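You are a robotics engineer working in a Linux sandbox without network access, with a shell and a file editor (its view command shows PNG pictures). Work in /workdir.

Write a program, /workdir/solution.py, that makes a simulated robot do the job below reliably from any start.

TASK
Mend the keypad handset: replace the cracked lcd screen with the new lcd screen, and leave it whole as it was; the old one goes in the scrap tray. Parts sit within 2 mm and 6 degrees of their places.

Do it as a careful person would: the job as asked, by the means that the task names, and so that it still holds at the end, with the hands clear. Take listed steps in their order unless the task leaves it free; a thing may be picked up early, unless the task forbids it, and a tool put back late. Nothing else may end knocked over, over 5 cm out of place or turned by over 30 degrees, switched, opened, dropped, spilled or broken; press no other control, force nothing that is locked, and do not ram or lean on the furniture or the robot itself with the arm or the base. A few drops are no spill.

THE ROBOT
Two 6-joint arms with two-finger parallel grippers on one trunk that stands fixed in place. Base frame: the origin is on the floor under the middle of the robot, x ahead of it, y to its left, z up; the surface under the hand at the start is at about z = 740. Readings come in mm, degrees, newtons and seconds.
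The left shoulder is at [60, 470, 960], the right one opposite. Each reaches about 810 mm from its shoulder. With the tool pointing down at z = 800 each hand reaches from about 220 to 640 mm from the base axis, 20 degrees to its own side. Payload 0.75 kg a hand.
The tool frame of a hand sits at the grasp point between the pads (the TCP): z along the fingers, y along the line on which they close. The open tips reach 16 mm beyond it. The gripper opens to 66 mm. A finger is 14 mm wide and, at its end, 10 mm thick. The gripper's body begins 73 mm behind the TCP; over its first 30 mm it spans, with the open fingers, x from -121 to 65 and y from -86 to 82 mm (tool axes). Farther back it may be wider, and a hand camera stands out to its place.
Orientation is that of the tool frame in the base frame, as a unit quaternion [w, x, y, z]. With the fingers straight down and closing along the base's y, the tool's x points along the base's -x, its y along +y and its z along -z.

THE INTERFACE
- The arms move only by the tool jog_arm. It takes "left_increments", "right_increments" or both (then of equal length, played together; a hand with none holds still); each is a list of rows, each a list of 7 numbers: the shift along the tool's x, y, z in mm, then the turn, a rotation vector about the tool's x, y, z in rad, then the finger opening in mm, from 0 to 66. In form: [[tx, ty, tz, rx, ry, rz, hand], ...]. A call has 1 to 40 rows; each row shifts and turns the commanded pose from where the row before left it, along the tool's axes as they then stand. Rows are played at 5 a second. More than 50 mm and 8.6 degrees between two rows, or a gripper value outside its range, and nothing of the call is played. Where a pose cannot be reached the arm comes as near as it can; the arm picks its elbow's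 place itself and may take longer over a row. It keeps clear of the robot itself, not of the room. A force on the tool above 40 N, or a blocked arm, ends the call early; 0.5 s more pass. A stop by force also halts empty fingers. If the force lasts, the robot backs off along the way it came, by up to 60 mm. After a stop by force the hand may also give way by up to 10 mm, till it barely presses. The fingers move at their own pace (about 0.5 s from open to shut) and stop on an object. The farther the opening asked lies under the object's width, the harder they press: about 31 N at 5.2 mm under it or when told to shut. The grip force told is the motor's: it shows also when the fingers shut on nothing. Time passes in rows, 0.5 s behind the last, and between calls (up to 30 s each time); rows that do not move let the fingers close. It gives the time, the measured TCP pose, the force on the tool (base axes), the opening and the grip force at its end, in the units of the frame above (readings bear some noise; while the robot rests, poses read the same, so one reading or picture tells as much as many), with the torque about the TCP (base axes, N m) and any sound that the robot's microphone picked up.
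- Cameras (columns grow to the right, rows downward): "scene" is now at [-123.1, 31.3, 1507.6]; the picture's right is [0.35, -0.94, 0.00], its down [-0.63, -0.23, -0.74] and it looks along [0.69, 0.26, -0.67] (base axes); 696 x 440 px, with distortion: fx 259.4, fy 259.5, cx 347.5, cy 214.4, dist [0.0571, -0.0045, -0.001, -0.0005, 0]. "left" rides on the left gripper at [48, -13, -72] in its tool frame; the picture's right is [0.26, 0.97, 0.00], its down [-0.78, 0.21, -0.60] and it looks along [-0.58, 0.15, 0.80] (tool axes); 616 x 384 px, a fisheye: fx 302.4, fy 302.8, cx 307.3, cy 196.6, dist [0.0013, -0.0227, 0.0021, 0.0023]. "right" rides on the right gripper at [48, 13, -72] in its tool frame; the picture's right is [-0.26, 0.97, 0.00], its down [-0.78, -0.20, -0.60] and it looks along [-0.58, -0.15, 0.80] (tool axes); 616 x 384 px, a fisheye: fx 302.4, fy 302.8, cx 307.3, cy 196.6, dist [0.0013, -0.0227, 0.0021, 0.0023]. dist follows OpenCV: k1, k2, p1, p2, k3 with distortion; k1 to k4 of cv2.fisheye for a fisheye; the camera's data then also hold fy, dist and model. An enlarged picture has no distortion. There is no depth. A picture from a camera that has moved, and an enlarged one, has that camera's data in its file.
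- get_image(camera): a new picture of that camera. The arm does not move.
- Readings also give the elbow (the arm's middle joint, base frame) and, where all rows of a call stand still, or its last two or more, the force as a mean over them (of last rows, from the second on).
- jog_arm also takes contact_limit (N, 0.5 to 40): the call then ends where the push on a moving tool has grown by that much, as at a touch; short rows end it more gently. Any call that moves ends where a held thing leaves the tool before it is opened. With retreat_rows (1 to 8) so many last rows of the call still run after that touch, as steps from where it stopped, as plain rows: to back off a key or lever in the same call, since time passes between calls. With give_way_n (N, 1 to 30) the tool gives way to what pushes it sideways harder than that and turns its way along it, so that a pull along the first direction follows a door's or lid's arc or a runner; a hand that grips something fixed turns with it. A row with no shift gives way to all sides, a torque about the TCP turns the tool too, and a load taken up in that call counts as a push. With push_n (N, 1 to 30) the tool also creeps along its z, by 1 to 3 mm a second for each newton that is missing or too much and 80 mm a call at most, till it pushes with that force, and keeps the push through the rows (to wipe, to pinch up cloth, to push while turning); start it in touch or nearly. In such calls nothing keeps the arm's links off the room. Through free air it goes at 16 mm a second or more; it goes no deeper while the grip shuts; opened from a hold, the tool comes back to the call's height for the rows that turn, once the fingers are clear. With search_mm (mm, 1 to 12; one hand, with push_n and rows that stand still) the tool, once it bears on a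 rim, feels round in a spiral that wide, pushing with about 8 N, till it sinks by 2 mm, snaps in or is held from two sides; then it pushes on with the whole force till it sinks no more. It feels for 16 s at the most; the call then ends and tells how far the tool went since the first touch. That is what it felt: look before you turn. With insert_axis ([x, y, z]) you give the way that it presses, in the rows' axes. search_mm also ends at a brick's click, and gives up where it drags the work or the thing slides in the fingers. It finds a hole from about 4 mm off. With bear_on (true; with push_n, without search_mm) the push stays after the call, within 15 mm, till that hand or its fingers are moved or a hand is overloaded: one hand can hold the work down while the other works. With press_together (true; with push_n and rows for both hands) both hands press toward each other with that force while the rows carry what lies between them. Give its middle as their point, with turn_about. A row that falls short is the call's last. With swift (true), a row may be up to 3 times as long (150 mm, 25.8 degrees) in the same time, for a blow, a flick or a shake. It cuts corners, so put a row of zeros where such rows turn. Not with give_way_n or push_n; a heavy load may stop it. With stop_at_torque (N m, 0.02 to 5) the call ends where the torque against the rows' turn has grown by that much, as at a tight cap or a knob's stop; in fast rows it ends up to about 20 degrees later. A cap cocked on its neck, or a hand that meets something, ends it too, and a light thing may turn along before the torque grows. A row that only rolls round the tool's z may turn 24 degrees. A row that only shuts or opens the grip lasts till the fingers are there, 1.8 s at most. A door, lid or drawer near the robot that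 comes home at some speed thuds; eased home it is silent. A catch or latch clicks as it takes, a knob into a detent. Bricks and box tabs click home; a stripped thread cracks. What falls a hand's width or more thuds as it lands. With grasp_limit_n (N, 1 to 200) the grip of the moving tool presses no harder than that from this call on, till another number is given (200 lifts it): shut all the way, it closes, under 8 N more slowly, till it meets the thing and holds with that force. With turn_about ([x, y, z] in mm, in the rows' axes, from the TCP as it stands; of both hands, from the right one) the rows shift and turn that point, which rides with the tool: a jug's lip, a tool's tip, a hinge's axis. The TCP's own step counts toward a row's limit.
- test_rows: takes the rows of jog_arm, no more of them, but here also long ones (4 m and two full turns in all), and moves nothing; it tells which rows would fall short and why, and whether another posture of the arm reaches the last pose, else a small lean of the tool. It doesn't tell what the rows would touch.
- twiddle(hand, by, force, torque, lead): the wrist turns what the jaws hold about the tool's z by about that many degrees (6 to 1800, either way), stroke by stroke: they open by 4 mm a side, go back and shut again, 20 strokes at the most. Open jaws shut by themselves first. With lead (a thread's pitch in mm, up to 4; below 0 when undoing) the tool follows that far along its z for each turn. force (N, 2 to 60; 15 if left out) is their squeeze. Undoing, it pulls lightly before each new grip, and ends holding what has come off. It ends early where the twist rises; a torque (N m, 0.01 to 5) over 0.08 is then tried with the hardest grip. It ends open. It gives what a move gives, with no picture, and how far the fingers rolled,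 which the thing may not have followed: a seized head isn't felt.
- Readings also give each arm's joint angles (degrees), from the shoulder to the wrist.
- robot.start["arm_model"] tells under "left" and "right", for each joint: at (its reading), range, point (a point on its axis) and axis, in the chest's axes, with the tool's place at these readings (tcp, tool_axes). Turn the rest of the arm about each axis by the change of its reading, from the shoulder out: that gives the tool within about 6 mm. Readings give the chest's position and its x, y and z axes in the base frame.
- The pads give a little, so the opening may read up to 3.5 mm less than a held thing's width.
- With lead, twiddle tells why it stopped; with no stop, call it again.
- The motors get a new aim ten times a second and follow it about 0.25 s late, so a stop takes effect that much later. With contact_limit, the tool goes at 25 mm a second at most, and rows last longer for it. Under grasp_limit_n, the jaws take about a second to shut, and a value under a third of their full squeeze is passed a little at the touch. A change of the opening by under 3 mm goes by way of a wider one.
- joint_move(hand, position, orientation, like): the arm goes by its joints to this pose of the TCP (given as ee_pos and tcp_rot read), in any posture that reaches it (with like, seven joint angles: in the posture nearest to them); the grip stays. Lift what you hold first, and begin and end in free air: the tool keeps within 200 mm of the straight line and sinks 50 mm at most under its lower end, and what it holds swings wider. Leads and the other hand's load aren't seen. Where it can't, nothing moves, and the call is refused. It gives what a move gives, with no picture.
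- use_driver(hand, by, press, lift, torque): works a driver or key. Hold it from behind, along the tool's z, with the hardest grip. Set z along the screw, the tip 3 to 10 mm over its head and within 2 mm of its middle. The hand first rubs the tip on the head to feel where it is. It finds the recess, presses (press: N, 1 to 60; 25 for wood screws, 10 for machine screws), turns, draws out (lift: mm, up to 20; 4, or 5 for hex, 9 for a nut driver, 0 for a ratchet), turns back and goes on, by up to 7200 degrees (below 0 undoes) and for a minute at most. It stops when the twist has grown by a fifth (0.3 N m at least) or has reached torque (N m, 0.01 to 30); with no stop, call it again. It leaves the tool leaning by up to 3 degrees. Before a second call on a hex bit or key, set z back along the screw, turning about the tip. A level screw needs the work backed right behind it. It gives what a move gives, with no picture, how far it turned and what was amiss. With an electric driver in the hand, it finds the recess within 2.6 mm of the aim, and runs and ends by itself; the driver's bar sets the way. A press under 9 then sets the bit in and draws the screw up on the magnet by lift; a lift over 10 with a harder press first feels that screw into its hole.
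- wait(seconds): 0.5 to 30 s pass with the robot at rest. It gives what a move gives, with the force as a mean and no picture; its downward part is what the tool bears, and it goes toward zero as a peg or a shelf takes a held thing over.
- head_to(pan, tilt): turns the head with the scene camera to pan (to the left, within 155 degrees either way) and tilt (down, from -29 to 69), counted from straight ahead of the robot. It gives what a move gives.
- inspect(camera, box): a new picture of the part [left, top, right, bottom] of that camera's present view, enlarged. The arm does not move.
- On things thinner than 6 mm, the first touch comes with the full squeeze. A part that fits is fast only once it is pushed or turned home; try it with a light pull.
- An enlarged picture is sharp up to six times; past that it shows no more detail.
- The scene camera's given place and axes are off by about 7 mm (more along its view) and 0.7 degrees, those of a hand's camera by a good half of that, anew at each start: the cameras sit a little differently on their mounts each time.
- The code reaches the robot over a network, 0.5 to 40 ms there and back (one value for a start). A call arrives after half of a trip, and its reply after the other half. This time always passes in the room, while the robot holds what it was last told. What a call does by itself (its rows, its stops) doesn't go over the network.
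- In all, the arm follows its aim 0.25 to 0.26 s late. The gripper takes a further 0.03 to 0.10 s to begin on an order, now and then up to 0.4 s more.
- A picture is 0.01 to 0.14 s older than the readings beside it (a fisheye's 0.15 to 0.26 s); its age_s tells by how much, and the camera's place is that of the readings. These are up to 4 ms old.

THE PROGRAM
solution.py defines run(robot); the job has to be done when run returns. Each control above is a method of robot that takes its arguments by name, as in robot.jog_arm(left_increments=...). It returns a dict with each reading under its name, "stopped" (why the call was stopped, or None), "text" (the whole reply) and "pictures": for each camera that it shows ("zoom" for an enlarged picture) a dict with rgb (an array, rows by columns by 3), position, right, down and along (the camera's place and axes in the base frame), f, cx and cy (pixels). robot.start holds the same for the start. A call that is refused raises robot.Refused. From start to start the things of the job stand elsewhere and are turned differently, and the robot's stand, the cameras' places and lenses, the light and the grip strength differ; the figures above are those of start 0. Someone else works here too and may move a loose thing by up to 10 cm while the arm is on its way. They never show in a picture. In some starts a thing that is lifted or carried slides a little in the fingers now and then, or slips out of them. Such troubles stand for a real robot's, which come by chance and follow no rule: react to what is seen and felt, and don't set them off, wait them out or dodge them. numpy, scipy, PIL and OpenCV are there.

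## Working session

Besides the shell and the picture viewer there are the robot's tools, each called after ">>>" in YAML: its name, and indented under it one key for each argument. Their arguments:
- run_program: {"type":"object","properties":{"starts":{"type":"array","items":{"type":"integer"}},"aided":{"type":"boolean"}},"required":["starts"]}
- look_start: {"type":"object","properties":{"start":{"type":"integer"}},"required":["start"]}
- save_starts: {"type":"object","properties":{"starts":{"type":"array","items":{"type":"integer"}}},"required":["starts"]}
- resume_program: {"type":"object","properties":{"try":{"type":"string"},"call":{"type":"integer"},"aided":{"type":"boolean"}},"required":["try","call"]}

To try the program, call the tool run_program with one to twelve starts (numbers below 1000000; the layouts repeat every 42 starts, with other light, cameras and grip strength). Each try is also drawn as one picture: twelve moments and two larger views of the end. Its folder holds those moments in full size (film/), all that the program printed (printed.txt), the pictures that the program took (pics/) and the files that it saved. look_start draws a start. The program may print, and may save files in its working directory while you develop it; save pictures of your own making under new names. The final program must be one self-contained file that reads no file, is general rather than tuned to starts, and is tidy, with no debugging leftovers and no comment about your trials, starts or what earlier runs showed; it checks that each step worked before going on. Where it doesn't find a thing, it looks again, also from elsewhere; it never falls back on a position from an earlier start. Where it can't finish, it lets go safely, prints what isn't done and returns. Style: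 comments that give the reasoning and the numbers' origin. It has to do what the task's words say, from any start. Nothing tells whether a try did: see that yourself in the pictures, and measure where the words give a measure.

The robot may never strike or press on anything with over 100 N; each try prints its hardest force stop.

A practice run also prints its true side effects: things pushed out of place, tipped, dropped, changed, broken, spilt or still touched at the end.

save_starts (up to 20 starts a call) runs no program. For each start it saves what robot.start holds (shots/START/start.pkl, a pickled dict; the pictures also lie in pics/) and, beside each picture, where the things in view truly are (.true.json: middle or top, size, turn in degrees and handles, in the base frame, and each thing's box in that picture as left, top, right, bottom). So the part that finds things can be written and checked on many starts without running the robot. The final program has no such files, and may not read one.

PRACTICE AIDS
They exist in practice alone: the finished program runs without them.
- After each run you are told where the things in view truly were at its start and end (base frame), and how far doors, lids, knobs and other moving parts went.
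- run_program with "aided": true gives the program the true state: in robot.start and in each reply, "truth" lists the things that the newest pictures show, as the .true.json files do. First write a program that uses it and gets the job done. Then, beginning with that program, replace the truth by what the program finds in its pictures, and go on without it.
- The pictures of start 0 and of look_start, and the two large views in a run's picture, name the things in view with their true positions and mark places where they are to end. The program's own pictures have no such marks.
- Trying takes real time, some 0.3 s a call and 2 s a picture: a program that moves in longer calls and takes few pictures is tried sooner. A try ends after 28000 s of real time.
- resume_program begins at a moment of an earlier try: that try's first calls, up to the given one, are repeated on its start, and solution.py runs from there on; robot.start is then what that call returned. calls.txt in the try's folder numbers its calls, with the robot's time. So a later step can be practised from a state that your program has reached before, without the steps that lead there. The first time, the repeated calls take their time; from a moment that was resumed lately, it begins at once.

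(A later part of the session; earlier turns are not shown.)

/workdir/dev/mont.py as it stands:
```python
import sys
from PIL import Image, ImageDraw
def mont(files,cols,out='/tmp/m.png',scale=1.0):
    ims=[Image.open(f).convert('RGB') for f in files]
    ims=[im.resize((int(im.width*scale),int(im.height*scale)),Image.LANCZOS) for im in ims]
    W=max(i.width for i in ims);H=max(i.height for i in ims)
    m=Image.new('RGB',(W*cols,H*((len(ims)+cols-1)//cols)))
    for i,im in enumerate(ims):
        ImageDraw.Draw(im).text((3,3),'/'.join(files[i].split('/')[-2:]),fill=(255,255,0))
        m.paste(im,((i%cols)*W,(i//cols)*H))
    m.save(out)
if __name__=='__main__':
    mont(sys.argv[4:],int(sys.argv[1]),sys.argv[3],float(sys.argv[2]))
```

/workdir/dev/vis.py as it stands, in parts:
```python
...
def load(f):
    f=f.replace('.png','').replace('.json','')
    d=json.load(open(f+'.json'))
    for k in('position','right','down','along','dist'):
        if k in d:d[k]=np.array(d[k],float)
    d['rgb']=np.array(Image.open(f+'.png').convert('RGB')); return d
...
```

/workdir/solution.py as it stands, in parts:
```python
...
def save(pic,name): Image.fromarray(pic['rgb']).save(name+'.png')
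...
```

```bash
cd /workdir; python3 - <<'EOF'
import pickle
st,log=pickle.load(open('runs/004_start2/log.pkl','rb'))
for n,kw,r in log:
    if n=='inspect': print(list(r.keys()), r['text'][:200]); break
EOF
cat > dev/core.py <<'EOF'
import itertools

import cv2
import numpy as np
from scipy.ndimage import gaussian_filter1d
from scipy.spatial.transform import Rotation

inv = np.linalg.inv
norm = np.linalg.norm


class Trouble(Exception):
    """A step could not be done or did not pass its check."""


# ---------------------------------------------------------------- poses

def pose(x=0.0, y=0.0, z=0.0, roll=0.0, pitch=0.0, yaw=0.0):
    """A 4 x 4 pose from mm and degrees."""
    T = np.eye(4)
    T[:3, :3] = Rotation.from_euler("xyz", [roll, pitch, yaw], degrees=True).as_matrix()
    T[:3, 3] = x, y, z
    return T


def from_vector(v):
    """A pose from a shift (mm) and a rotation vector (degrees)."""
    T = np.eye(4)
    T[:3, :3] = Rotation.from_rotvec(v[3:], degrees=True).as_matrix()
    T[:3, 3] = v[:3]
    return T


def to_vector(T):
    return np.r_[T[:3, 3], Rotation.from_matrix(T[:3, :3]).as_rotvec(degrees=True)]


def gap(A, B):
    """Shift and turn that take pose A to pose B, along the axes that both are given in."""
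    turn = Rotation.from_matrix(B[:3, :3] @ A[:3, :3].T).as_rotvec(degrees=True)
    return np.r_[B[:3, 3] - A[:3, 3], turn]


def moved(T, v):
    """Pose T shifted and turned about its own origin by v, along the outer axes."""
    M = from_vector(np.r_[v, np.zeros(6 - len(v))])
    M[:3, :3] = M[:3, :3] @ T[:3, :3]
    M[:3, 3] += T[:3, 3]
    return M


def raised(T, dz):
    return moved(T, [0.0, 0.0, dz])


def apply(T, points):
    return np.asarray(points, float) @ T[:3, :3].T + T[:3, 3]


def yaw_of(T):
    return np.degrees(np.arctan2(T[1, 0], T[0, 0]))


def camera_pose(picture):
    T = np.eye(4)
    axes = np.stack([picture["right"], picture["down"], picture["along"]], axis=1)
    T[:3, :3] = Rotation.from_matrix(axes).as_matrix()
    T[:3, 3] = picture["position"]
    return T


# ---------------------------------------------------------------- edges in pictures

BRIGHT = np.array([1, 1, 1]) / 3.0
RED = np.array([1.0, -0.5, -0.5])
BLUE = np.array([-1.0, 0.0, 1.0])
YELLOW = np.array([0.3, 0.7, -1.0])
ORANGE = np.array([1.0, 0.0, -1.0])
GREEN = np.array([-0.5, 1.0, -0.5])
ANY = np.zeros(3)


def line(a, b, colour, piece=5.0):
    """Edge pieces (start, end, colour) from a to b; the colour is stronger on their left."""
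    a, b = np.array(a, float), np.array(b, float)
    count = max(1, int(round(norm(b - a) / piece)))
    ends = a + np.linspace(0, 1, count + 1)[:, None] * (b - a)
    return np.c_[ends[:-1], ends[1:], np.tile(colour, (count, 1))]


def rectangle(x0, x1, y0, y1, z, colour, corner=1.0, piece=5.0, sides="rfln"):
    """The right, far, left and near side of a level rectangle with the colour inside."""
    c = corner
    ends = {"r": ((x0 + c, y0, z), (x1 - c, y0, z)), "f": ((x1, y0 + c, z), (x1, y1 - c, z)),
            "l": ((x1 - c, y1, z), (x0 + c, y1, z)), "n": ((x0, y1 - c, z), (x0, y0 + c, z))}
    return np.vstack([line(*ends[s], colour, piece) for s in sides] + [np.zeros((0, 9))])


def facing(eye, x0, x1, y0, y1):
    """The sides of an upright box whose outer walls show from eye, and the others."""
    shows = {"r": eye[1] < y0, "f": eye[0] > x1, "l": eye[1] > y1, "n": eye[0] < x0}
    return [s for s in shows if shows[s]], [s for s in shows if not shows[s]]


def pixels(picture, points):
    """Where points given in the camera's axes show in the picture."""
    x, y, z = np.moveaxis(points, -1, 0)
    if picture.get("model") == "fisheye":
        radius = np.maximum(np.hypot(x, y), 1e-9)
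        angle = np.arctan2(radius, z)
        scale = angle * np.polyval([*picture["dist"][::-1], 1.0], angle ** 2) / radius
    else:
        scale = 1.0 / np.maximum(z, 1.0)
        if picture.get("model") == "radial":
            k1, k2 = picture["dist"][:2]
            scale = scale * np.polyval([k2, k1, 1.0], np.minimum((x * x + y * y) * scale ** 2, 4.0))
    return np.stack([picture["f"] * x * scale + picture["cx"],
                     picture.get("fy", picture["f"]) * y * scale + picture["cy"]], axis=-1)


def piece_pixels(picture, T, edges):
    """Both ends of each piece in the picture, and its normal toward the coloured side."""
    a, b = pixels(picture, apply(T, edges[:, :3])), pixels(picture, apply(T, edges[:, 3:6]))
    along = (b - a) / np.maximum(norm(b - a, axis=1), 1e-6)[:, None]
    return a, b, np.c_[along[:, 1], -along[:, 0]]


def measure_edges(picture, T, edges, reach):
    """For each piece the best edge within reach pixels across it, and whether there is one.

    The edge is chosen on the logarithm of the colours, which ignores shade and colour cast, and
    placed on the plain colours, where blur spreads it evenly to both sides."""
    a, b, normal = piece_pixels(picture, T, edges)
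    across = np.arange(-np.ceil(reach) - 5, np.ceil(reach) + 5.1, 0.5)
    spots = a[:, None] + np.linspace(0.05, 0.95, 9)[None, :, None] * (b - a)[:, None]
    grid = (spots[:, :, None] + across[:, None] * normal[:, None, None]).astype(np.float32)
    grid = grid.reshape(-1, len(across), 2)
    profile = cv2.remap(picture["rgb"].astype(np.float32), grid[..., 0], grid[..., 1],
                        cv2.INTER_LINEAR, borderMode=cv2.BORDER_REPLICATE)
    profile = profile.reshape(len(edges), 9, len(across), 3).mean(axis=1)
    step = 5 * gaussian_filter1d(np.log(profile + 12), 2.0, axis=1, order=1)
    score = (step * edges[:, None, 6:9]).sum(axis=2)
    unsigned = ~edges[:, 6:9].any(axis=1)
    score[unsigned] = np.abs(step[unsigned]).mean(axis=2)
    peak = np.zeros(score.shape, bool)
    peak[:, 1:-1] = (score[:, 1:-1] >= score[:, :-2]) & (score[:, 1:-1] >= score[:, 2:])
    merit = score * peak * (np.abs(across) <= reach) * np.exp(-0.5 * (across / reach) ** 2)
    rows, best = np.arange(len(edges)), merit.argmax(axis=1)
    found = merit[rows, best] > 0.035
    slope = gaussian_filter1d(profile, 1.6, axis=1, order=1)
    slope = (slope * slope[rows, best][:, None]).sum(axis=2)
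    near = np.clip(best[:, None] + np.arange(-3, 4), 1, len(across) - 2)
    best = near[rows, slope[rows[:, None], near].argmax(axis=1)]
    lo, mid, hi = (slope[rows, best + k] for k in (-1, 0, 1))
    offset = across[best] + np.clip(0.25 * (lo - hi) / np.minimum(lo - 2 * mid + hi, -1e-9), -0.5, 0.5)
    size = np.array(picture["rgb"].shape[1::-1])
    inside = (np.minimum(a, b) > 3).all(axis=1) & (np.maximum(a, b) < size - 4).all(axis=1)
    return (a + b) / 2 + offset[:, None] * normal, found & inside, inside


def misses(picture, T, edges, spots):
    a, _, normal = piece_pixels(picture, T, edges)
    return ((spots - a) * normal).sum(axis=1)


class Fit:
    """A thing's pose in the camera's axes, and how well its edges bear that out."""

    def __init__(self, T, hits, shown, spread):
        self.T, self.hits, self.shown, self.spread = T, hits, shown, spread
        self.share = hits / max(shown, 1)


def fit_edges(views, guess, slack, reach):
    """Moves the guessed pose till the model's edges lie on those of the pictures.

    views: (picture, edges as a function of the pose) for pictures from one camera place.
    slack: how far the guess may be off, along and about the thing's own axes (mm, degrees).
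    reach: the first search width in mm; it narrows to three pixels."""
    slack = np.maximum(np.array(slack, float), 1e-3)
    widest = max(3.0, reach * views[0][0]["f"] / norm(guess[:3, 3]))
    v = np.zeros(6)
    for width in [*np.geomspace(widest, 3.0, 2 + int(2.5 * np.log(widest / 3))), 3.0]:
        T = guess @ from_vector(v)
        seen = []
        for picture, model in views:
            edges = model(T)
            if len(edges) < 4:
                return Fit(guess, 0, 0, slack)
            spots, found, inside = measure_edges(picture, T, edges, width)
            seen.append((picture, edges[found], spots[found], inside.sum()))

        def errors(u):
            return np.concatenate([misses(p, guess @ from_vector(u), e, s) for p, e, s, _ in seen])

        r = errors(v)
        J = np.stack([(errors(v + 0.01 * d) - r) / 0.01 for d in np.eye(6)], axis=1)
        scale, step = width / 6, np.zeros(6)
        for loosen in (4, 2, 1, 1, 1, 1):
            weight = 1 / ((loosen * scale) ** 2 + (r + J @ step) ** 2)
            weight *= weight * (loosen * scale) ** 2
            H = J.T @ (weight[:, None] * J) + np.diag(slack ** -2)
            step = np.linalg.solve(H, -J.T @ (weight * r) - v / slack ** 2)
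        v = v + step
    hits = int((np.abs(errors(v)) < 1.0).sum())
    return Fit(guess @ from_vector(v), hits, sum(s[3] for s in seen), np.sqrt(np.diag(inv(H))))


# ---------------------------------------------------------------- the arms

TIP = pose(3.7, 0, 15.0)
FINGER_SKEW = 4.25


def finger_edges(opening):
    """The fingers' outline as their own camera sees it, in the frame of the tips."""
    pieces = []
    for side in (-1, 1):
        y = side * (opening / 2 - 0.18)
        near, far = np.array([4.9, y, 0]), np.array([-4.9, y, 0])
        back, out = np.array([-0.28, side * 0.098, -1]), np.array([0.28, side * 0.44, -1])
        outer = near + [0, side * 2.46, 0]
        pieces += [line(near - [1.5, 0, 0], far + [1.5, 0, 0], -side * BRIGHT, 2.3),
                   line(far + 2 * back, far + 40 * back, -side * BRIGHT, 4),
                   line(outer + 2 * out, outer + 28 * out, side * BRIGHT, 3.6)]
    edges = np.vstack(pieces)
    skew = pose(pitch=FINGER_SKEW)
    return np.c_[apply(skew, edges[:, :3]), apply(skew, edges[:, 3:6]), edges[:, 6:]]


class Chain:
    """Kinematics of one arm, from the joint angles (degrees) to the fingertips."""
    JOINTS = [0, 1, 3, 4, 5, 6]

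    def __init__(self, model, chest):
        self.at = np.array(model["at"])[self.JOINTS]
        self.range = np.array(model["range"])[self.JOINTS]
        self.points = np.array(model["point"])[self.JOINTS] + chest
        self.axes = np.array(model["axis"])[self.JOINTS]
        self.axes /= norm(self.axes, axis=1)[:, None]
        tool = np.eye(4)
        tool[:3, :3] = Rotation.from_matrix(np.transpose(model["tool_axes"])).as_matrix()
        tool[:3, 3] = np.add(model["tcp"], chest)
        self.home = tool @ TIP
        self.shoulder = self.points[1]
        self.wrist = apply(inv(self.home), self.points[4])

    def forward(self, q):
        """The tips' pose, and its change for a degree of each joint."""
        turns = Rotation.from_rotvec(self.axes * (q - self.at)[:, None], degrees=True).as_matrix()
        T, axes, points = np.eye(4), [], []
        for axis, point, turn in zip(self.axes, self.points, turns):
            axes.append(T[:3, :3] @ axis)
            points.append(apply(T, point))
            link = np.eye(4)
            link[:3, :3], link[:3, 3] = turn, point - turn @ point
            T = T @ link
        T = T @ self.home
        return T, np.vstack([np.radians(np.cross(axes, T[:3, 3] - np.array(points)).T), np.transpose(axes)])

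    def inverse(self, T, q):
        for _ in range(60):
            at, J = self.forward(q)
            step = np.linalg.solve(J.T @ J + 1e-4 * np.eye(6), J.T @ gap(at, T))
            q = q + step * min(1.0, 10 / max(np.abs(step).max(), 1e-9))
            q[2] = max(q[2], 15.0)
            if np.abs(step).max() < 1e-4:
                break
        return q

    def stretch(self, T):
        """How far the wrist is from the shoulder with the tips at T."""
        return norm(apply(T, self.wrist) - self.shoulder)


class Arm:
    def __init__(self, robot, side):
        self.robot, self.side = robot, side
        start = robot.start
        self.chain = Chain(start["arm_model"][side], np.array(start["chest position"]))
        self.lens = start["pictures"][side]
        self.twist = np.eye(4)
        self.read(start)
        self.command = self.reading
        self.grip = float(np.clip(self.opening, 0, 66))
        self.camera = inv(self.reading) @ camera_pose(self.lens)
        self.lag = np.array([[0, -0.6, 0.25, 0, -0.3, 0], [0.38, 0.8, 0.55, 0.5, 0.15, 0.45]]).T
        self.lag_cov = np.tile(np.diag([0.3, 0.12]) ** 2, (6, 1, 1))

    def read(self, reply):
        w, x, y, z = reply[self.side + "_tcp_rot"]
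        tool = np.eye(4)
        tool[:3, :3] = Rotation.from_quat([x, y, z, w]).as_matrix()
        tool[:3, 3] = reply[self.side + "_ee_pos"]
        told = np.array(reply[self.side + "_joint angles"])[Chain.JOINTS]
        at, J = self.chain.forward(told)
        weight = np.array([1, 1, 1, 0.6, 0.6, 0.6])
        A = np.vstack([J * weight[:, None], np.eye(6)])
        self.q = told + np.linalg.lstsq(A, np.r_[gap(at, tool @ TIP) * weight, np.zeros(6)], rcond=None)[0]
        self.reading = self.chain.forward(self.q)[0]
        self.opening = reply[self.side + "_opening"]
        self.force = np.array(reply[self.side + "_force"])
        self.reply = reply

    @property
    def tips(self):
        return self.reading @ self.twist

    def joints_for(self, tips):
        return self.chain.inverse(tips @ inv(self.twist), self.q)

    def play(self, aims, grip=None, step=30.0, **options):
        """Sends the command straight through the given poses, one row or more for each."""
        if grip is not None:
            self.grip = float(grip)
        rows, tool = [], self.command @ inv(TIP)
        for aim in aims:
            first, way = tool, gap(tool, aim @ inv(TIP))
            count = int(np.ceil(max(norm(way[:3]) / step, norm(way[3:]) / 7.0, 1e-6)))
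            for k in range(1, count + 1):
                after = moved(first, way * k / count)
                v = to_vector(inv(tool) @ after)
                rows.append([*v[:3].tolist(), *np.radians(v[3:]).tolist(), self.grip])
                tool = after
        self.command = aims[-1]
        before = self.q
        for k in range(0, len(rows), 40):
            self.read(self.robot.jog_arm(**{self.side + "_increments": rows[k:k + 40]}, **options))
            if self.reply["stopped"]:
                self.command = self.aim(self.q)
                self.lag_cov[:, 0, 0] += 0.5 ** 2
                break
        self.lag_cov[:, 0, 0] += 0.02 ** 2 + (0.01 * norm((self.q - before)[:5])) ** 2
        return self.reply["stopped"]

    def aim(self, q, way=0.0):
        """The command under which the joints rest at q, or slide to it in the given ways."""
        return self.chain.forward(q + self.lag[:, 0] + way * self.lag[:, 1])[0]

    def move(self, *path, grip=None, step=30.0, **options):
        aims = [self.aim(self.joints_for(T)) for T in path]
        return self.play(aims + aims[-1:], grip, step, **options)

    SUBSETS = np.array(list(itertools.product([False, True], repeat=6))[1:])

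    def nudge(self, target, lever=0.5, learn=True):
        """One correction toward target, with the joints that can do it most exactly."""
        weight = np.array([1, 1, 1, lever, lever, lever])
        error = gap(self.tips, target) * weight
        J = self.chain.forward(self.q)[1] * weight[:, None]
        noise = (0.05 * norm(J, axis=0)) ** 2
        best = (np.inf, None)
        for used in self.SUBSETS:
            dq = np.zeros(6)
            dq[used] = np.linalg.lstsq(J[:, used], error, rcond=None)[0]
            best = min(best, (norm(J @ dq - error) ** 2 + noise[used].sum(), dq), key=lambda b: b[0])
        dq = best[1] if norm(error) < 3 else self.joints_for(target) - self.q
        way, goal = np.sign(dq), self.q + dq
        push, rest = self.aim(goal, way), self.aim(goal)
        self.play([push, push, push, rest])
        if learn:
            for j in np.flatnonzero(way):
                h, P = np.array([1.0, way[j]]), self.lag_cov[j]
                gain = P @ h / (h @ P @ h + 0.06 ** 2)
                self.lag[j] += gain * np.clip(goal[j] - self.q[j], -0.6, 0.6)
                self.lag_cov[j] = P - np.outer(gain, h @ P) + np.diag([0.02, 0.02]) ** 2
            self.lag[:, 1] = np.clip(self.lag[:, 1], 0.05, 1.6)

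    def off(self, target, lever=0.5):
        e = gap(self.tips, target)
        return norm(np.r_[e[:3], lever * e[3:]])

    def settle(self, target, within=0.4, tries=12, lever=0.5):
        for _ in range(tries):
            if self.off(target, lever) < within:
                return True
            self.nudge(target, lever)
        return self.off(target, lever) < within

    def set_grip(self, opening, rows=2, **options):
        self.play([self.command] * rows, opening, **options)

    def photo(self, points, margin=8):
        """An enlarged picture of the hand's camera that holds the given points."""
        spots = pixels(self.lens, apply(inv(self.tips @ self.camera), points))
        size = np.array(self.lens["rgb"].shape[1::-1])
        lo = np.clip(spots.min(axis=0) - margin, [70, 0], size - [170, 100])
        hi = np.clip(spots.max(axis=0) + margin, lo + 100, size - [70, 0])
        reply = self.robot.inspect(camera=self.side, box=[int(v) for v in (*lo, *hi)])
        if self.side + "_ee_pos" in reply:
            self.read(reply)
        return reply["pictures"]["zoom"]

    def calibrate(self):
        """Finds the camera's true place from the fingers, seen at two openings."""
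        views = []
        for opening in (66, 40):
            self.set_grip(opening, 3)
            edges = finger_edges(self.opening)
            views.append((self.photo(apply(self.tips, edges[:, :3]), 20), lambda T, e=edges: e))
        fits = [fit_edges(views, inv(self.camera) @ pose(x, y, 0), [4, 4, 4, 0.3, 0.3, 0.3], 3.0)
                for x in (-4, 0, 4) for y in (-4, 0, 4)]
        best = max(fits, key=lambda f: f.hits)
        if best.share < 0.6:
            return False
        self.camera = inv(best.T)
        self.calibration = best
        return True

    def level_by(self, T):
        """Takes T, a level thing in the camera's axes, to correct the hand's read tilt."""
        up = (self.reading @ self.camera @ T)[:3, 2]
        fix = Rotation.align_vectors([[0, 0, 1.0]], [up])[0].as_matrix()
        self.twist = np.eye(4)
        self.twist[:3, :3] = self.reading[:3, :3].T @ fix @ self.reading[:3, :3]
        return self.tips @ self.camera @ T


def hand_pose(lean, x=0.0, y=0.0, z=0.0):
    """The tips over a part's frame: closing across it, the fingers leaning ahead along its x."""
    return pose(x, y, z, pitch=180 - lean)
EOF
cat > dev/devtools.py <<'EOF'

# ---------------- dev only
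import pickle
from PIL import Image
np.set_printoptions(precision=2, suppress=True, linewidth=170)
class Log:
    def __init__(s,robot):
        s.robot=robot; s.start=robot.start; s.Refused=robot.Refused; s.log=[]
    def __getattr__(s,n):
        f=getattr(s.robot,n)
        def g(**kw):
            r=f(**kw)
            d={k:v for k,v in r.items() if k not in('pictures',)}
            d['pictures']={c:{a:b for a,b in p.items() if a!='rgb'} for c,p in r.get('pictures',{}).items()}
            s.log.append((n,kw,d))
            for l in r['text'].split('\n'):
                if 'sound' in l or 'heard' in l or 'stopped' in l: print('   >>',len(s.log),l)
            return r
        return g
    def dump(s): pickle.dump(({k:v for k,v in s.start.items() if k!='pictures'},s.log),open('log.pkl','wb'))
def draw(pic,T,E):
    im=pic['rgb'].copy()
    M,ok,ins=measure_edges(pic,T,E,3); r=misses(pic,T,E,M)
    A,B,_=piece_pixels(pic,T,E)
    P=lambda u:tuple(int(round(x*16)) for x in np.clip(u,-1e4,1e4))
    for a,b,o,e in zip(A,B,ok,r):
        cv2.line(im,P(a+.3*(b-a)),P(b-.3*(b-a)),(0,255,0) if o and abs(e)<1 else (255,0,255),1,cv2.LINE_AA,4)
    return im
def keep(name,pic,**kw):
    Image.fromarray(pic['rgb']).save(name+'.png')
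    pickle.dump(dict(pic={k:v for k,v in pic.items() if k!='rgb'},**kw),open(name+'.pkl','wb'))
def truth(robot,name):
    import json
    t=robot.start['truth']
    t=t['things'] if isinstance(t,dict) else t
    for k in t:
        if k['name']==name: return k
EOF
cat > dev/e1.py <<'EOF'
def eye_of(T): return inv(T)[:3,3]
def holder_edges(T): return rectangle(-80,80,-42,42,-16,BLUE,3,8)
def front_edges(T):
    e=eye_of(T); sh,hid=facing(e,-57.5,57.5,-25,25)
    return np.vstack([rectangle(-57.5,57.5,-25,25,6,RED,12,6,hid),rectangle(-48.1,-7.9,-18.7,18.7,6,-RED),rectangle(4.6,45.7,-16.5,16.5,6,-RED)])
def run(robot):
    robot=Log(robot)
    try: go(robot)
    finally: robot.dump()
def go(robot):
    L,R=Arm(robot,'left'),Arm(robot,'right')
    L.move(hand_pose(0,330,330,1000))
    R.move(hand_pose(4,400,-130,930))
    print(R.calibrate(),R.calibration.hits,R.calibration.shown,R.calibration.spread,R.camera)
    B=pose(332,-225,750,yaw=-17)
    corners=lambda T,a,b,z:apply(T,[[a,b,z],[a,-b,z],[-a,b,z],[-a,-b,z]])
    for i,h in enumerate([hand_pose(4,10,0,110),hand_pose(20,30,20,70),pose(yaw=70)@hand_pose(15,30,0,90),pose(yaw=-70)@hand_pose(15,30,0,90),pose(yaw=0)@hand_pose(-15,30,0,90)]):
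        R.move(B@h,grip=66); p=R.photo(corners(B,90,70,0)); keep(f'b{i}',p,T=inv(R.tips@R.camera)@B)
    H=pose(365,-50,770)
    def look(name,model,reach=3):
        nonlocal H
        p=R.photo(corners(H,82,44,-16))
        f=fit_edges([(p,model)],inv(R.tips@R.camera)@H,[5,5,5,2,2,2],reach)
        old=H; H=R.level_by(f.T)
        print(name,f.hits,f.shown,f.spread,'H',to_vector(H),'twist',to_vector(R.twist)[3:],'tips in H',gap(hand_pose(4),inv(H)@R.tips))
        keep(name,p,T=f.T); return p,f
    both=lambda T:np.vstack([holder_edges(T),front_edges(T)])
    R.move(H@hand_pose(4,0,0,50))
    look('h0',both,8)
    def settle(t):
        for i in range(10):
            if R.off(t)<.4: break
            R.nudge(t); print('   ',gap(R.tips,t))
        print('   lag',R.lag.T.ravel())
    settle(H@hand_pose(4,0,0,50)); look('h1',both)
    R.move(H@hand_pose(4,0,0,20),grip=58);settle(H@hand_pose(4,0,0,15)); look('h2',both)
    settle(H@hand_pose(4,0,0,8)); look('h3',both)
    settle(H@hand_pose(4,0,0,0)); look('h4',both)
    R.set_grip(0,4); print(R.reply['text']); look('h5',both)
    t=R.tips
    for dz in range(3,40,3):
        R.move(raised(t,dz)); print(dz,gap(t,R.tips),R.force,R.opening)
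    look('h6',holder_edges)
    R.move(raised(t,50),B@hand_pose(4,0,-28,60)); keep('c0',R.photo(corners(B,90,70,0)),T=inv(R.tips@R.camera)@B)
    robot.head_to(pan=-8,tilt=55)
    sc=robot.get_image(camera='scene')['pictures']['scene']
    u=pixels(sc,apply(inv(camera_pose(sc)),H[:3,3]))
    keep('s0',robot.inspect(camera='scene',box=[int(u[0]-35),int(u[1]-22),int(u[0]+35),int(u[1]+22)])['pictures']['zoom'])
    L.move(hand_pose(4,330,100,900),H@pose(yaw=-70)@hand_pose(15,20,0,50))
    keep('l0',L.photo(corners(H,62,30,0)),T=inv(L.tips@L.camera)@H)
    L.move(H@pose(yaw=-30)@hand_pose(20,20,0,40))
    keep('l1',L.photo(corners(H,62,30,0)),T=inv(L.tips@L.camera)@H)
EOF
cat dev/core.py dev/devtools.py dev/e1.py > solution.py
```

```text
['stopped', 'text', '1.55 times; it has an f, cx and cy of its own', 'pictures'] 1.55 times; it has an f, cx and cy of its own
```

>>> run_program:
  starts: [2]

```text
start 2: the program ran to its end; ended at 108 s after 88 calls; force stops 0; side effects: kp front is still touched; picture: runs/005_start2/film.png
truly, at the start (base frame, mm): new lcd screen middle [298.0, -186.0, 755.0], turned -107.0 degrees; keypad phone middle [365.0, -50.0, 767.0], turned -90.0 degrees; keypad middle [337.0, -50.0, 774.0], turned -90.0 degrees; screen bezel middle [389.0, -50.0, 773.0], turned -90.0 degrees; phone front middle [365.0, -50.0, 772.0], turned -90.0 degrees; cracked lcd screen middle [389.0, -50.0, 772.0], turned -90.0 degrees; scrap top [403.0, 137.0, 744.0], turned -127.0 degrees; spare screen board middle [332.0, -225.0, 750.0], turned -107.0 degrees; scrap tray middle [403.0, 137.0, 751.0], turned -127.0 degrees; phone holder middle [365.0, -50.0, 753.0], turned -90.0 degrees; keypad phone leaflet middle [700.0,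 -173.0, 873.0], turned -73.0 degrees; pressure plate middle [465.0, -533.0, 757.0], turned -90.0 degrees; replacement screen middle [305.0, -533.0, 754.0], turned -90.0 degrees; phone board middle [385.0, -625.0, 746.0], turned -90.0 degrees; foam pad middle [465.0, -625.0, 755.0], turned -90.0 degrees; purple phone middle [305.0, -625.0, 757.0], turned -90.0 degrees
truly, at the end (base frame, mm): new lcd screen middle [298.0, -186.0, 755.0], turned -107.0 degrees; keypad phone middle [365.0, -50.0, 767.0], turned -90.0 degrees; keypad middle [337.0, -50.0, 774.0], turned -90.0 degrees; screen bezel middle [389.0, -50.0, 772.0], turned -90.0 degrees; phone front middle [324.0, -245.0, 812.0], turned -105.0 degrees; cracked lcd screen middle [389.0, -50.0, 772.0], turned -90.0 degrees; scrap top [403.0, 137.0, 744.0], turned -127.0 degrees; phone holder middle [365.0, -50.0, 753.0], turned -90.0 degrees; spare screen board middle [332.0, -225.0, 750.0], turned -107.0 degrees; scrap tray middle [403.0, 137.0, 751.0], turned -127.0 degrees; replacement screen middle [305.0, -533.0, 754.0], turned -90.0 degrees; pressure plate middle [465.0, -533.0, 757.0], turned -90.0 degrees; keypad phone leaflet middle [700.0, -173.0, 873.0], turned -73.0 degrees; purple phone middle [305.0, -625.0, 757.0], turned -90.0 degrees; phone board middle [385.0, -625.0, 746.0], turned -90.0 degrees; foam pad middle [465.0, -625.0, 755.0], turned -90.0 degrees
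.2   0.28  0.  ]
    [ 0.99  1.45  0.12  0.44 -0.16  0.05]
    [-0.11 -0.8  -0.16 -0.14  0.15  0.05]
    [-0.11 -0.8  -0.15 -0.17  0.17  0.05]
    [-0.57  0.59 -0.26  0.22  0.32  0.05]
    [ 1.28 -0.23 -0.38  0.01 -0.18 -0.02]
   lag [ 0.2  -0.66  0.28  0.41 -0.19 -0.07  0.38  0.79  0.53  0.05  0.1   0.29]
h4 106 140 [0.02 0.02 0.05 0.06 0.06 0.03] H [365.   -54.45 772.07   0.     0.    -1.12] twist [-0.39 -1.93  0.03] tips in H [-1.1   0.46  0.12  0.03  0.08  0.04]
time: 83.2
left_ee_pos: [331.9, 329.4, 1016.9]
left_tcp_rot: [0.005, -0.003, 1.0, -0.009]
left_force: [1.3, -0.7, 0.5]
left_mean force: [0.49, -0.52, -0.04]
left_moment: [-0.02, -0.01, 0.03]
left_opening: 66.0
left_gripper_force: 0.0
left_joint angles: [27.0, -9.9, 0.0, 109.4, 0.6, 79.7, 27.1]
left_elbow: [64.8, 468.6, 1266.6]
right_ee_pos: [367.2, -54.1, 787.4]
right_tcp_rot: [0.017, 0.01, 1.0, -0.004]
right_force: [-3.0, -3.4, 0.1]
right_mean force: [-1.7, -1.58, -0.13]
right_moment: [0.16, -0.09, -0.02]
right_opening: 49.3
right_gripper_force: 32.9
right_joint angles: [54.3, 44.3, 0.0, 74.8, -2.1, 60.1, 56.3]
right_elbow: [206.0, -263.2, 1131.8]
right joints allow a turn about the tool's z of: [110.0, -230.0]
chest position: [0.0, -0.2, 960.3]
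chest axes: [[1.0, 0.0, 0.0], [0.0, 1.0, 0.0], [0.0, 0.0, 1.0]]
head pan, tilt: [20.0, 52.8]
h5 98 140 [0.02 0.02 0.04 0.06 0.06 0.03] H [365.2  -54.24 772.04  -0.     0.    -1.09] twist [-0.41 -1.87  0.03] tips in H [-1.2   0.06  0.25  0.03  0.14  0.01]
3 [-0.1   0.   -0.   -0.01  0.01  0.  ] [ 1.1  2.2 -3.7] 49.3
   >> 67 heard: pop
6 [-0.3  -0.3   0.3  -0.1   0.07 -0.  ] [ 2.9  4.7 -3.7] 49.3
9 [-0.3  -0.29  1.4  -0.13  0.09 -0.  ] [ 2.6  4.1 -4.8] 49.3
   >> 69 heard: pop
12 [-1.55 -1.38  3.91 -0.4   0.35 -0.03] [ 2.7  5.5 -6.9] 49.3
15 [-2.76 -2.19  6.54 -0.7   0.55  0.02] [ 1.4  4.  -4.7] 49.3
18 [-3.35 -2.42  8.54 -0.78  0.61  0.05] [ 1.5  2.  -4.4] 49.3
21 [-3.16 -2.72 12.33 -0.77  0.58  0.02] [ 2.   3.1 -5.4] 49.3
24 [-3.69 -3.64 14.45 -1.02  0.75 -0.  ] [ 0.6 -0.3 -4.3] 49.3
27 [-3.58 -3.63 17.74 -0.98  0.73 -0.05] [ 0.2  1.4 -5.6] 49.3
30 [-3.39 -3.34 20.05 -0.97  0.71 -0.06] [ 0.8 -0.8 -5. ] 49.3
33 [-3.48 -3.54 23.55 -0.96  0.73 -0.08] [-0.2  0.1 -5.4] 49.3
36 [-3.48 -3.74 25.94 -0.97  0.72 -0.1 ] [ 1.1  0.5 -4.8] 49.3
39 [-3.58 -3.94 29.04 -1.    0.74 -0.11] [-0.5 -0.2 -5. ] 49.3
h6 25 43 [0.61 0.14 0.13 0.28 0.29 0.09] H [365.04 -54.37 773.21  -0.     0.    -0.94] twist [-0.23 -1.95  0.05] tips in H [-4.56 -3.81 28.12 -1.16  0.78 -0.29]
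```

```bash
cd /workdir/runs/005_start2; head -62 printed.txt | cut -c1-190; python3 ../../dev/mont.py 3 1 /tmp/m.png h5.png h6.png s0.png l0.png l1.png c0.png
```

```text
True 84 84 [0.04 0.02 0.07 0.07 0.09 0.06] [[ -0.26  -0.78  -0.57  44.47]
 [  0.97  -0.21  -0.16  11.02]
 [  0.    -0.59   0.8  -88.7 ]
 [  0.     0.     0.     1.  ]]
h0 107 133 [0.02 0.02 0.07 0.06 0.06 0.03] H [365.1  -54.43 771.8    0.     0.    -0.98] twist [-0.17 -1.44  0.01] tips in H [ 2.35  1.61 52.96  0.3  -1.96  0.87]
    [-1.89  0.75 -0.45 -0.07  0.09  0.1 ]
    [ 0.33  0.23  0.63 -0.24 -0.37 -0.21]
    [-0.21  0.74  0.43 -0.08 -0.25  0.16]
    [-1.39  0.56 -0.16 -0.1   0.   -0.07]
    [-0.4   0.56 -0.48 -0.1  -0.25  0.03]
    [ 0.13  0.66  0.02 -0.12 -0.35 -0.05]
    [-1.07 -1.2  -0.06 -0.66 -0.07  0.  ]
    [ 0.65  0.85 -0.08 -0.04 -0.43 -0.06]
    [-0.97 -0.1  -0.16 -0.3  -0.03 -0.12]
    [ 0.13 -0.   -0.28 -0.28 -0.37  0.01]
   lag [ 0.2  -0.58  0.22  0.27 -0.32 -0.01  0.38  0.8   0.51  0.55  0.05  0.35]
h1 111 136 [0.02 0.02 0.07 0.06 0.06 0.03] H [364.98 -54.63 771.73  -0.     0.    -0.86] twist [-0.15 -1.51  0.  ] tips in H [-0.01  0.2  50.35  0.25  0.3  -0.12]
    [-0.42  2.09  1.48  0.45  0.12 -0.1 ]
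    [ 0.67  0.4   0.27  0.17 -0.22  0.14]
    [-0.05 -0.55 -0.03 -0.09 -0.1   0.07]
    [-1.44  0.23 -0.01  0.16  0.34 -0.24]
    [ 0.29 -0.63 -0.14 -0.06 -0.15 -0.04]
    [-0.04 -1.06 -0.24 -0.21 -0.05 -0.04]
    [-0.94 -0.66 -0.32 -0.07  0.18  0.13]
    [-0.24 -0.06 -0.34  0.12 -0.04 -0.24]
    [-0.04  0.35 -0.54  0.25 -0.06  0.15]
    [ 0.29 -0.07 -0.65  0.13 -0.18  0.04]
   lag [ 0.22 -0.64  0.17  0.43 -0.3  -0.07  0.39  0.8   0.52  0.26  0.24  0.26]
h2 104 138 [0.02 0.02 0.05 0.06 0.06 0.03] H [365.22 -54.28 771.75   0.     0.    -1.05] twist [-0.34 -1.89  0.02] tips in H [-0.53 -0.28 15.63  0.06 -0.2   0.14]
    [-1.21 -3.1  -1.51 -0.64  0.28  0.21]
    [-0.09  1.49  0.16  0.41 -0.14 -0.32]
    [ 0.44  0.42  0.15  0.14 -0.28 -0.06]
    [-1.35 -0.48  0.17 -0.15  0.14  0.03]
    [ 0.34  0.28  0.05  0.1  -0.26  0.12]
    [ 0.34  0.18 -0.15  0.08 -0.25  0.12]
    [-1.39 -1.   -0.01 -0.31  0.23 -0.06]
    [-0.19 -0.38  0.36 -0.15 -0.11  0.05]
    [-0.1  -0.38  0.26 -0.15 -0.11  0.05]
    [-0.1  -0.38  0.17 -0.15 -0.11  0.05]
   lag [ 0.22 -0.66  0.33  0.48 -0.12 -0.15  0.39  0.79  0.49  0.16  0.12  0.24]
h3 93 138 [0.02 0.02 0.05 0.06 0.07 0.03] H [365.19 -54.2  771.81   0.     0.    -1.09] twist [-0.35 -1.83  0.02] tips in H [ 0.12  0.3   7.77  0.15  0.17 -0.01]
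    [ 0.79  0.31 -0.18  0.16 -0.15 -0.27]
    [-0.63 -0.57  0.44 -0.08  0.3   0.15]
    [0.52 0.88 0.33 0.29 0.04 0.17]
    [ 0.51  0.78  0.13  0.27  0.04 -0.01]
    [-0.44 -1.09  0.14 -0.2   0.28  0.  ]
    [ 0.99  1.45  0.12  0.44 -0.16  0.05]
    [-0.11 -0.8  -0.16 -0.14  0.15  0.05]
    [-0.11 -0.8  -0.15 -0.17  0.17  0.05]
    [-0.57  0.59 -0.26  0.22  0.32  0.05]
    [ 1.28 -0.23 -0.38  0.01 -0.18 -0.02]
   lag [ 0.2  -0.66  0.28  0.41 -0.19 -0.07  0.38  0.79  0.53  0.05  0.1   0.29]
h4 106 140 [0.02 0.02 0.05 0.06 0.06 0.03] H [365.   -54.45 772.07   0.     0.    -1.12] twist [-0.39 -1.93  0.03] tips in H [-1.1   0.46  0.12  0.03  0.08  0.04]
time: 83.2
left_ee_pos: [331.9, 329.4, 1016.9]
left_tcp_rot: [0.005, -0.003, 1.0, -0.009]
left_force: [1.3, -0.7, 0.5]
left_mean force: [0.49, -0.52, -0.04]
left_moment: [-0.02, -0.01, 0.03]
left_opening: 66.0
left_gripper_force: 0.0
left_joint angles: [27.0, -9.9, 0.0, 109.4, 0.6, 79.7, 27.1]
```

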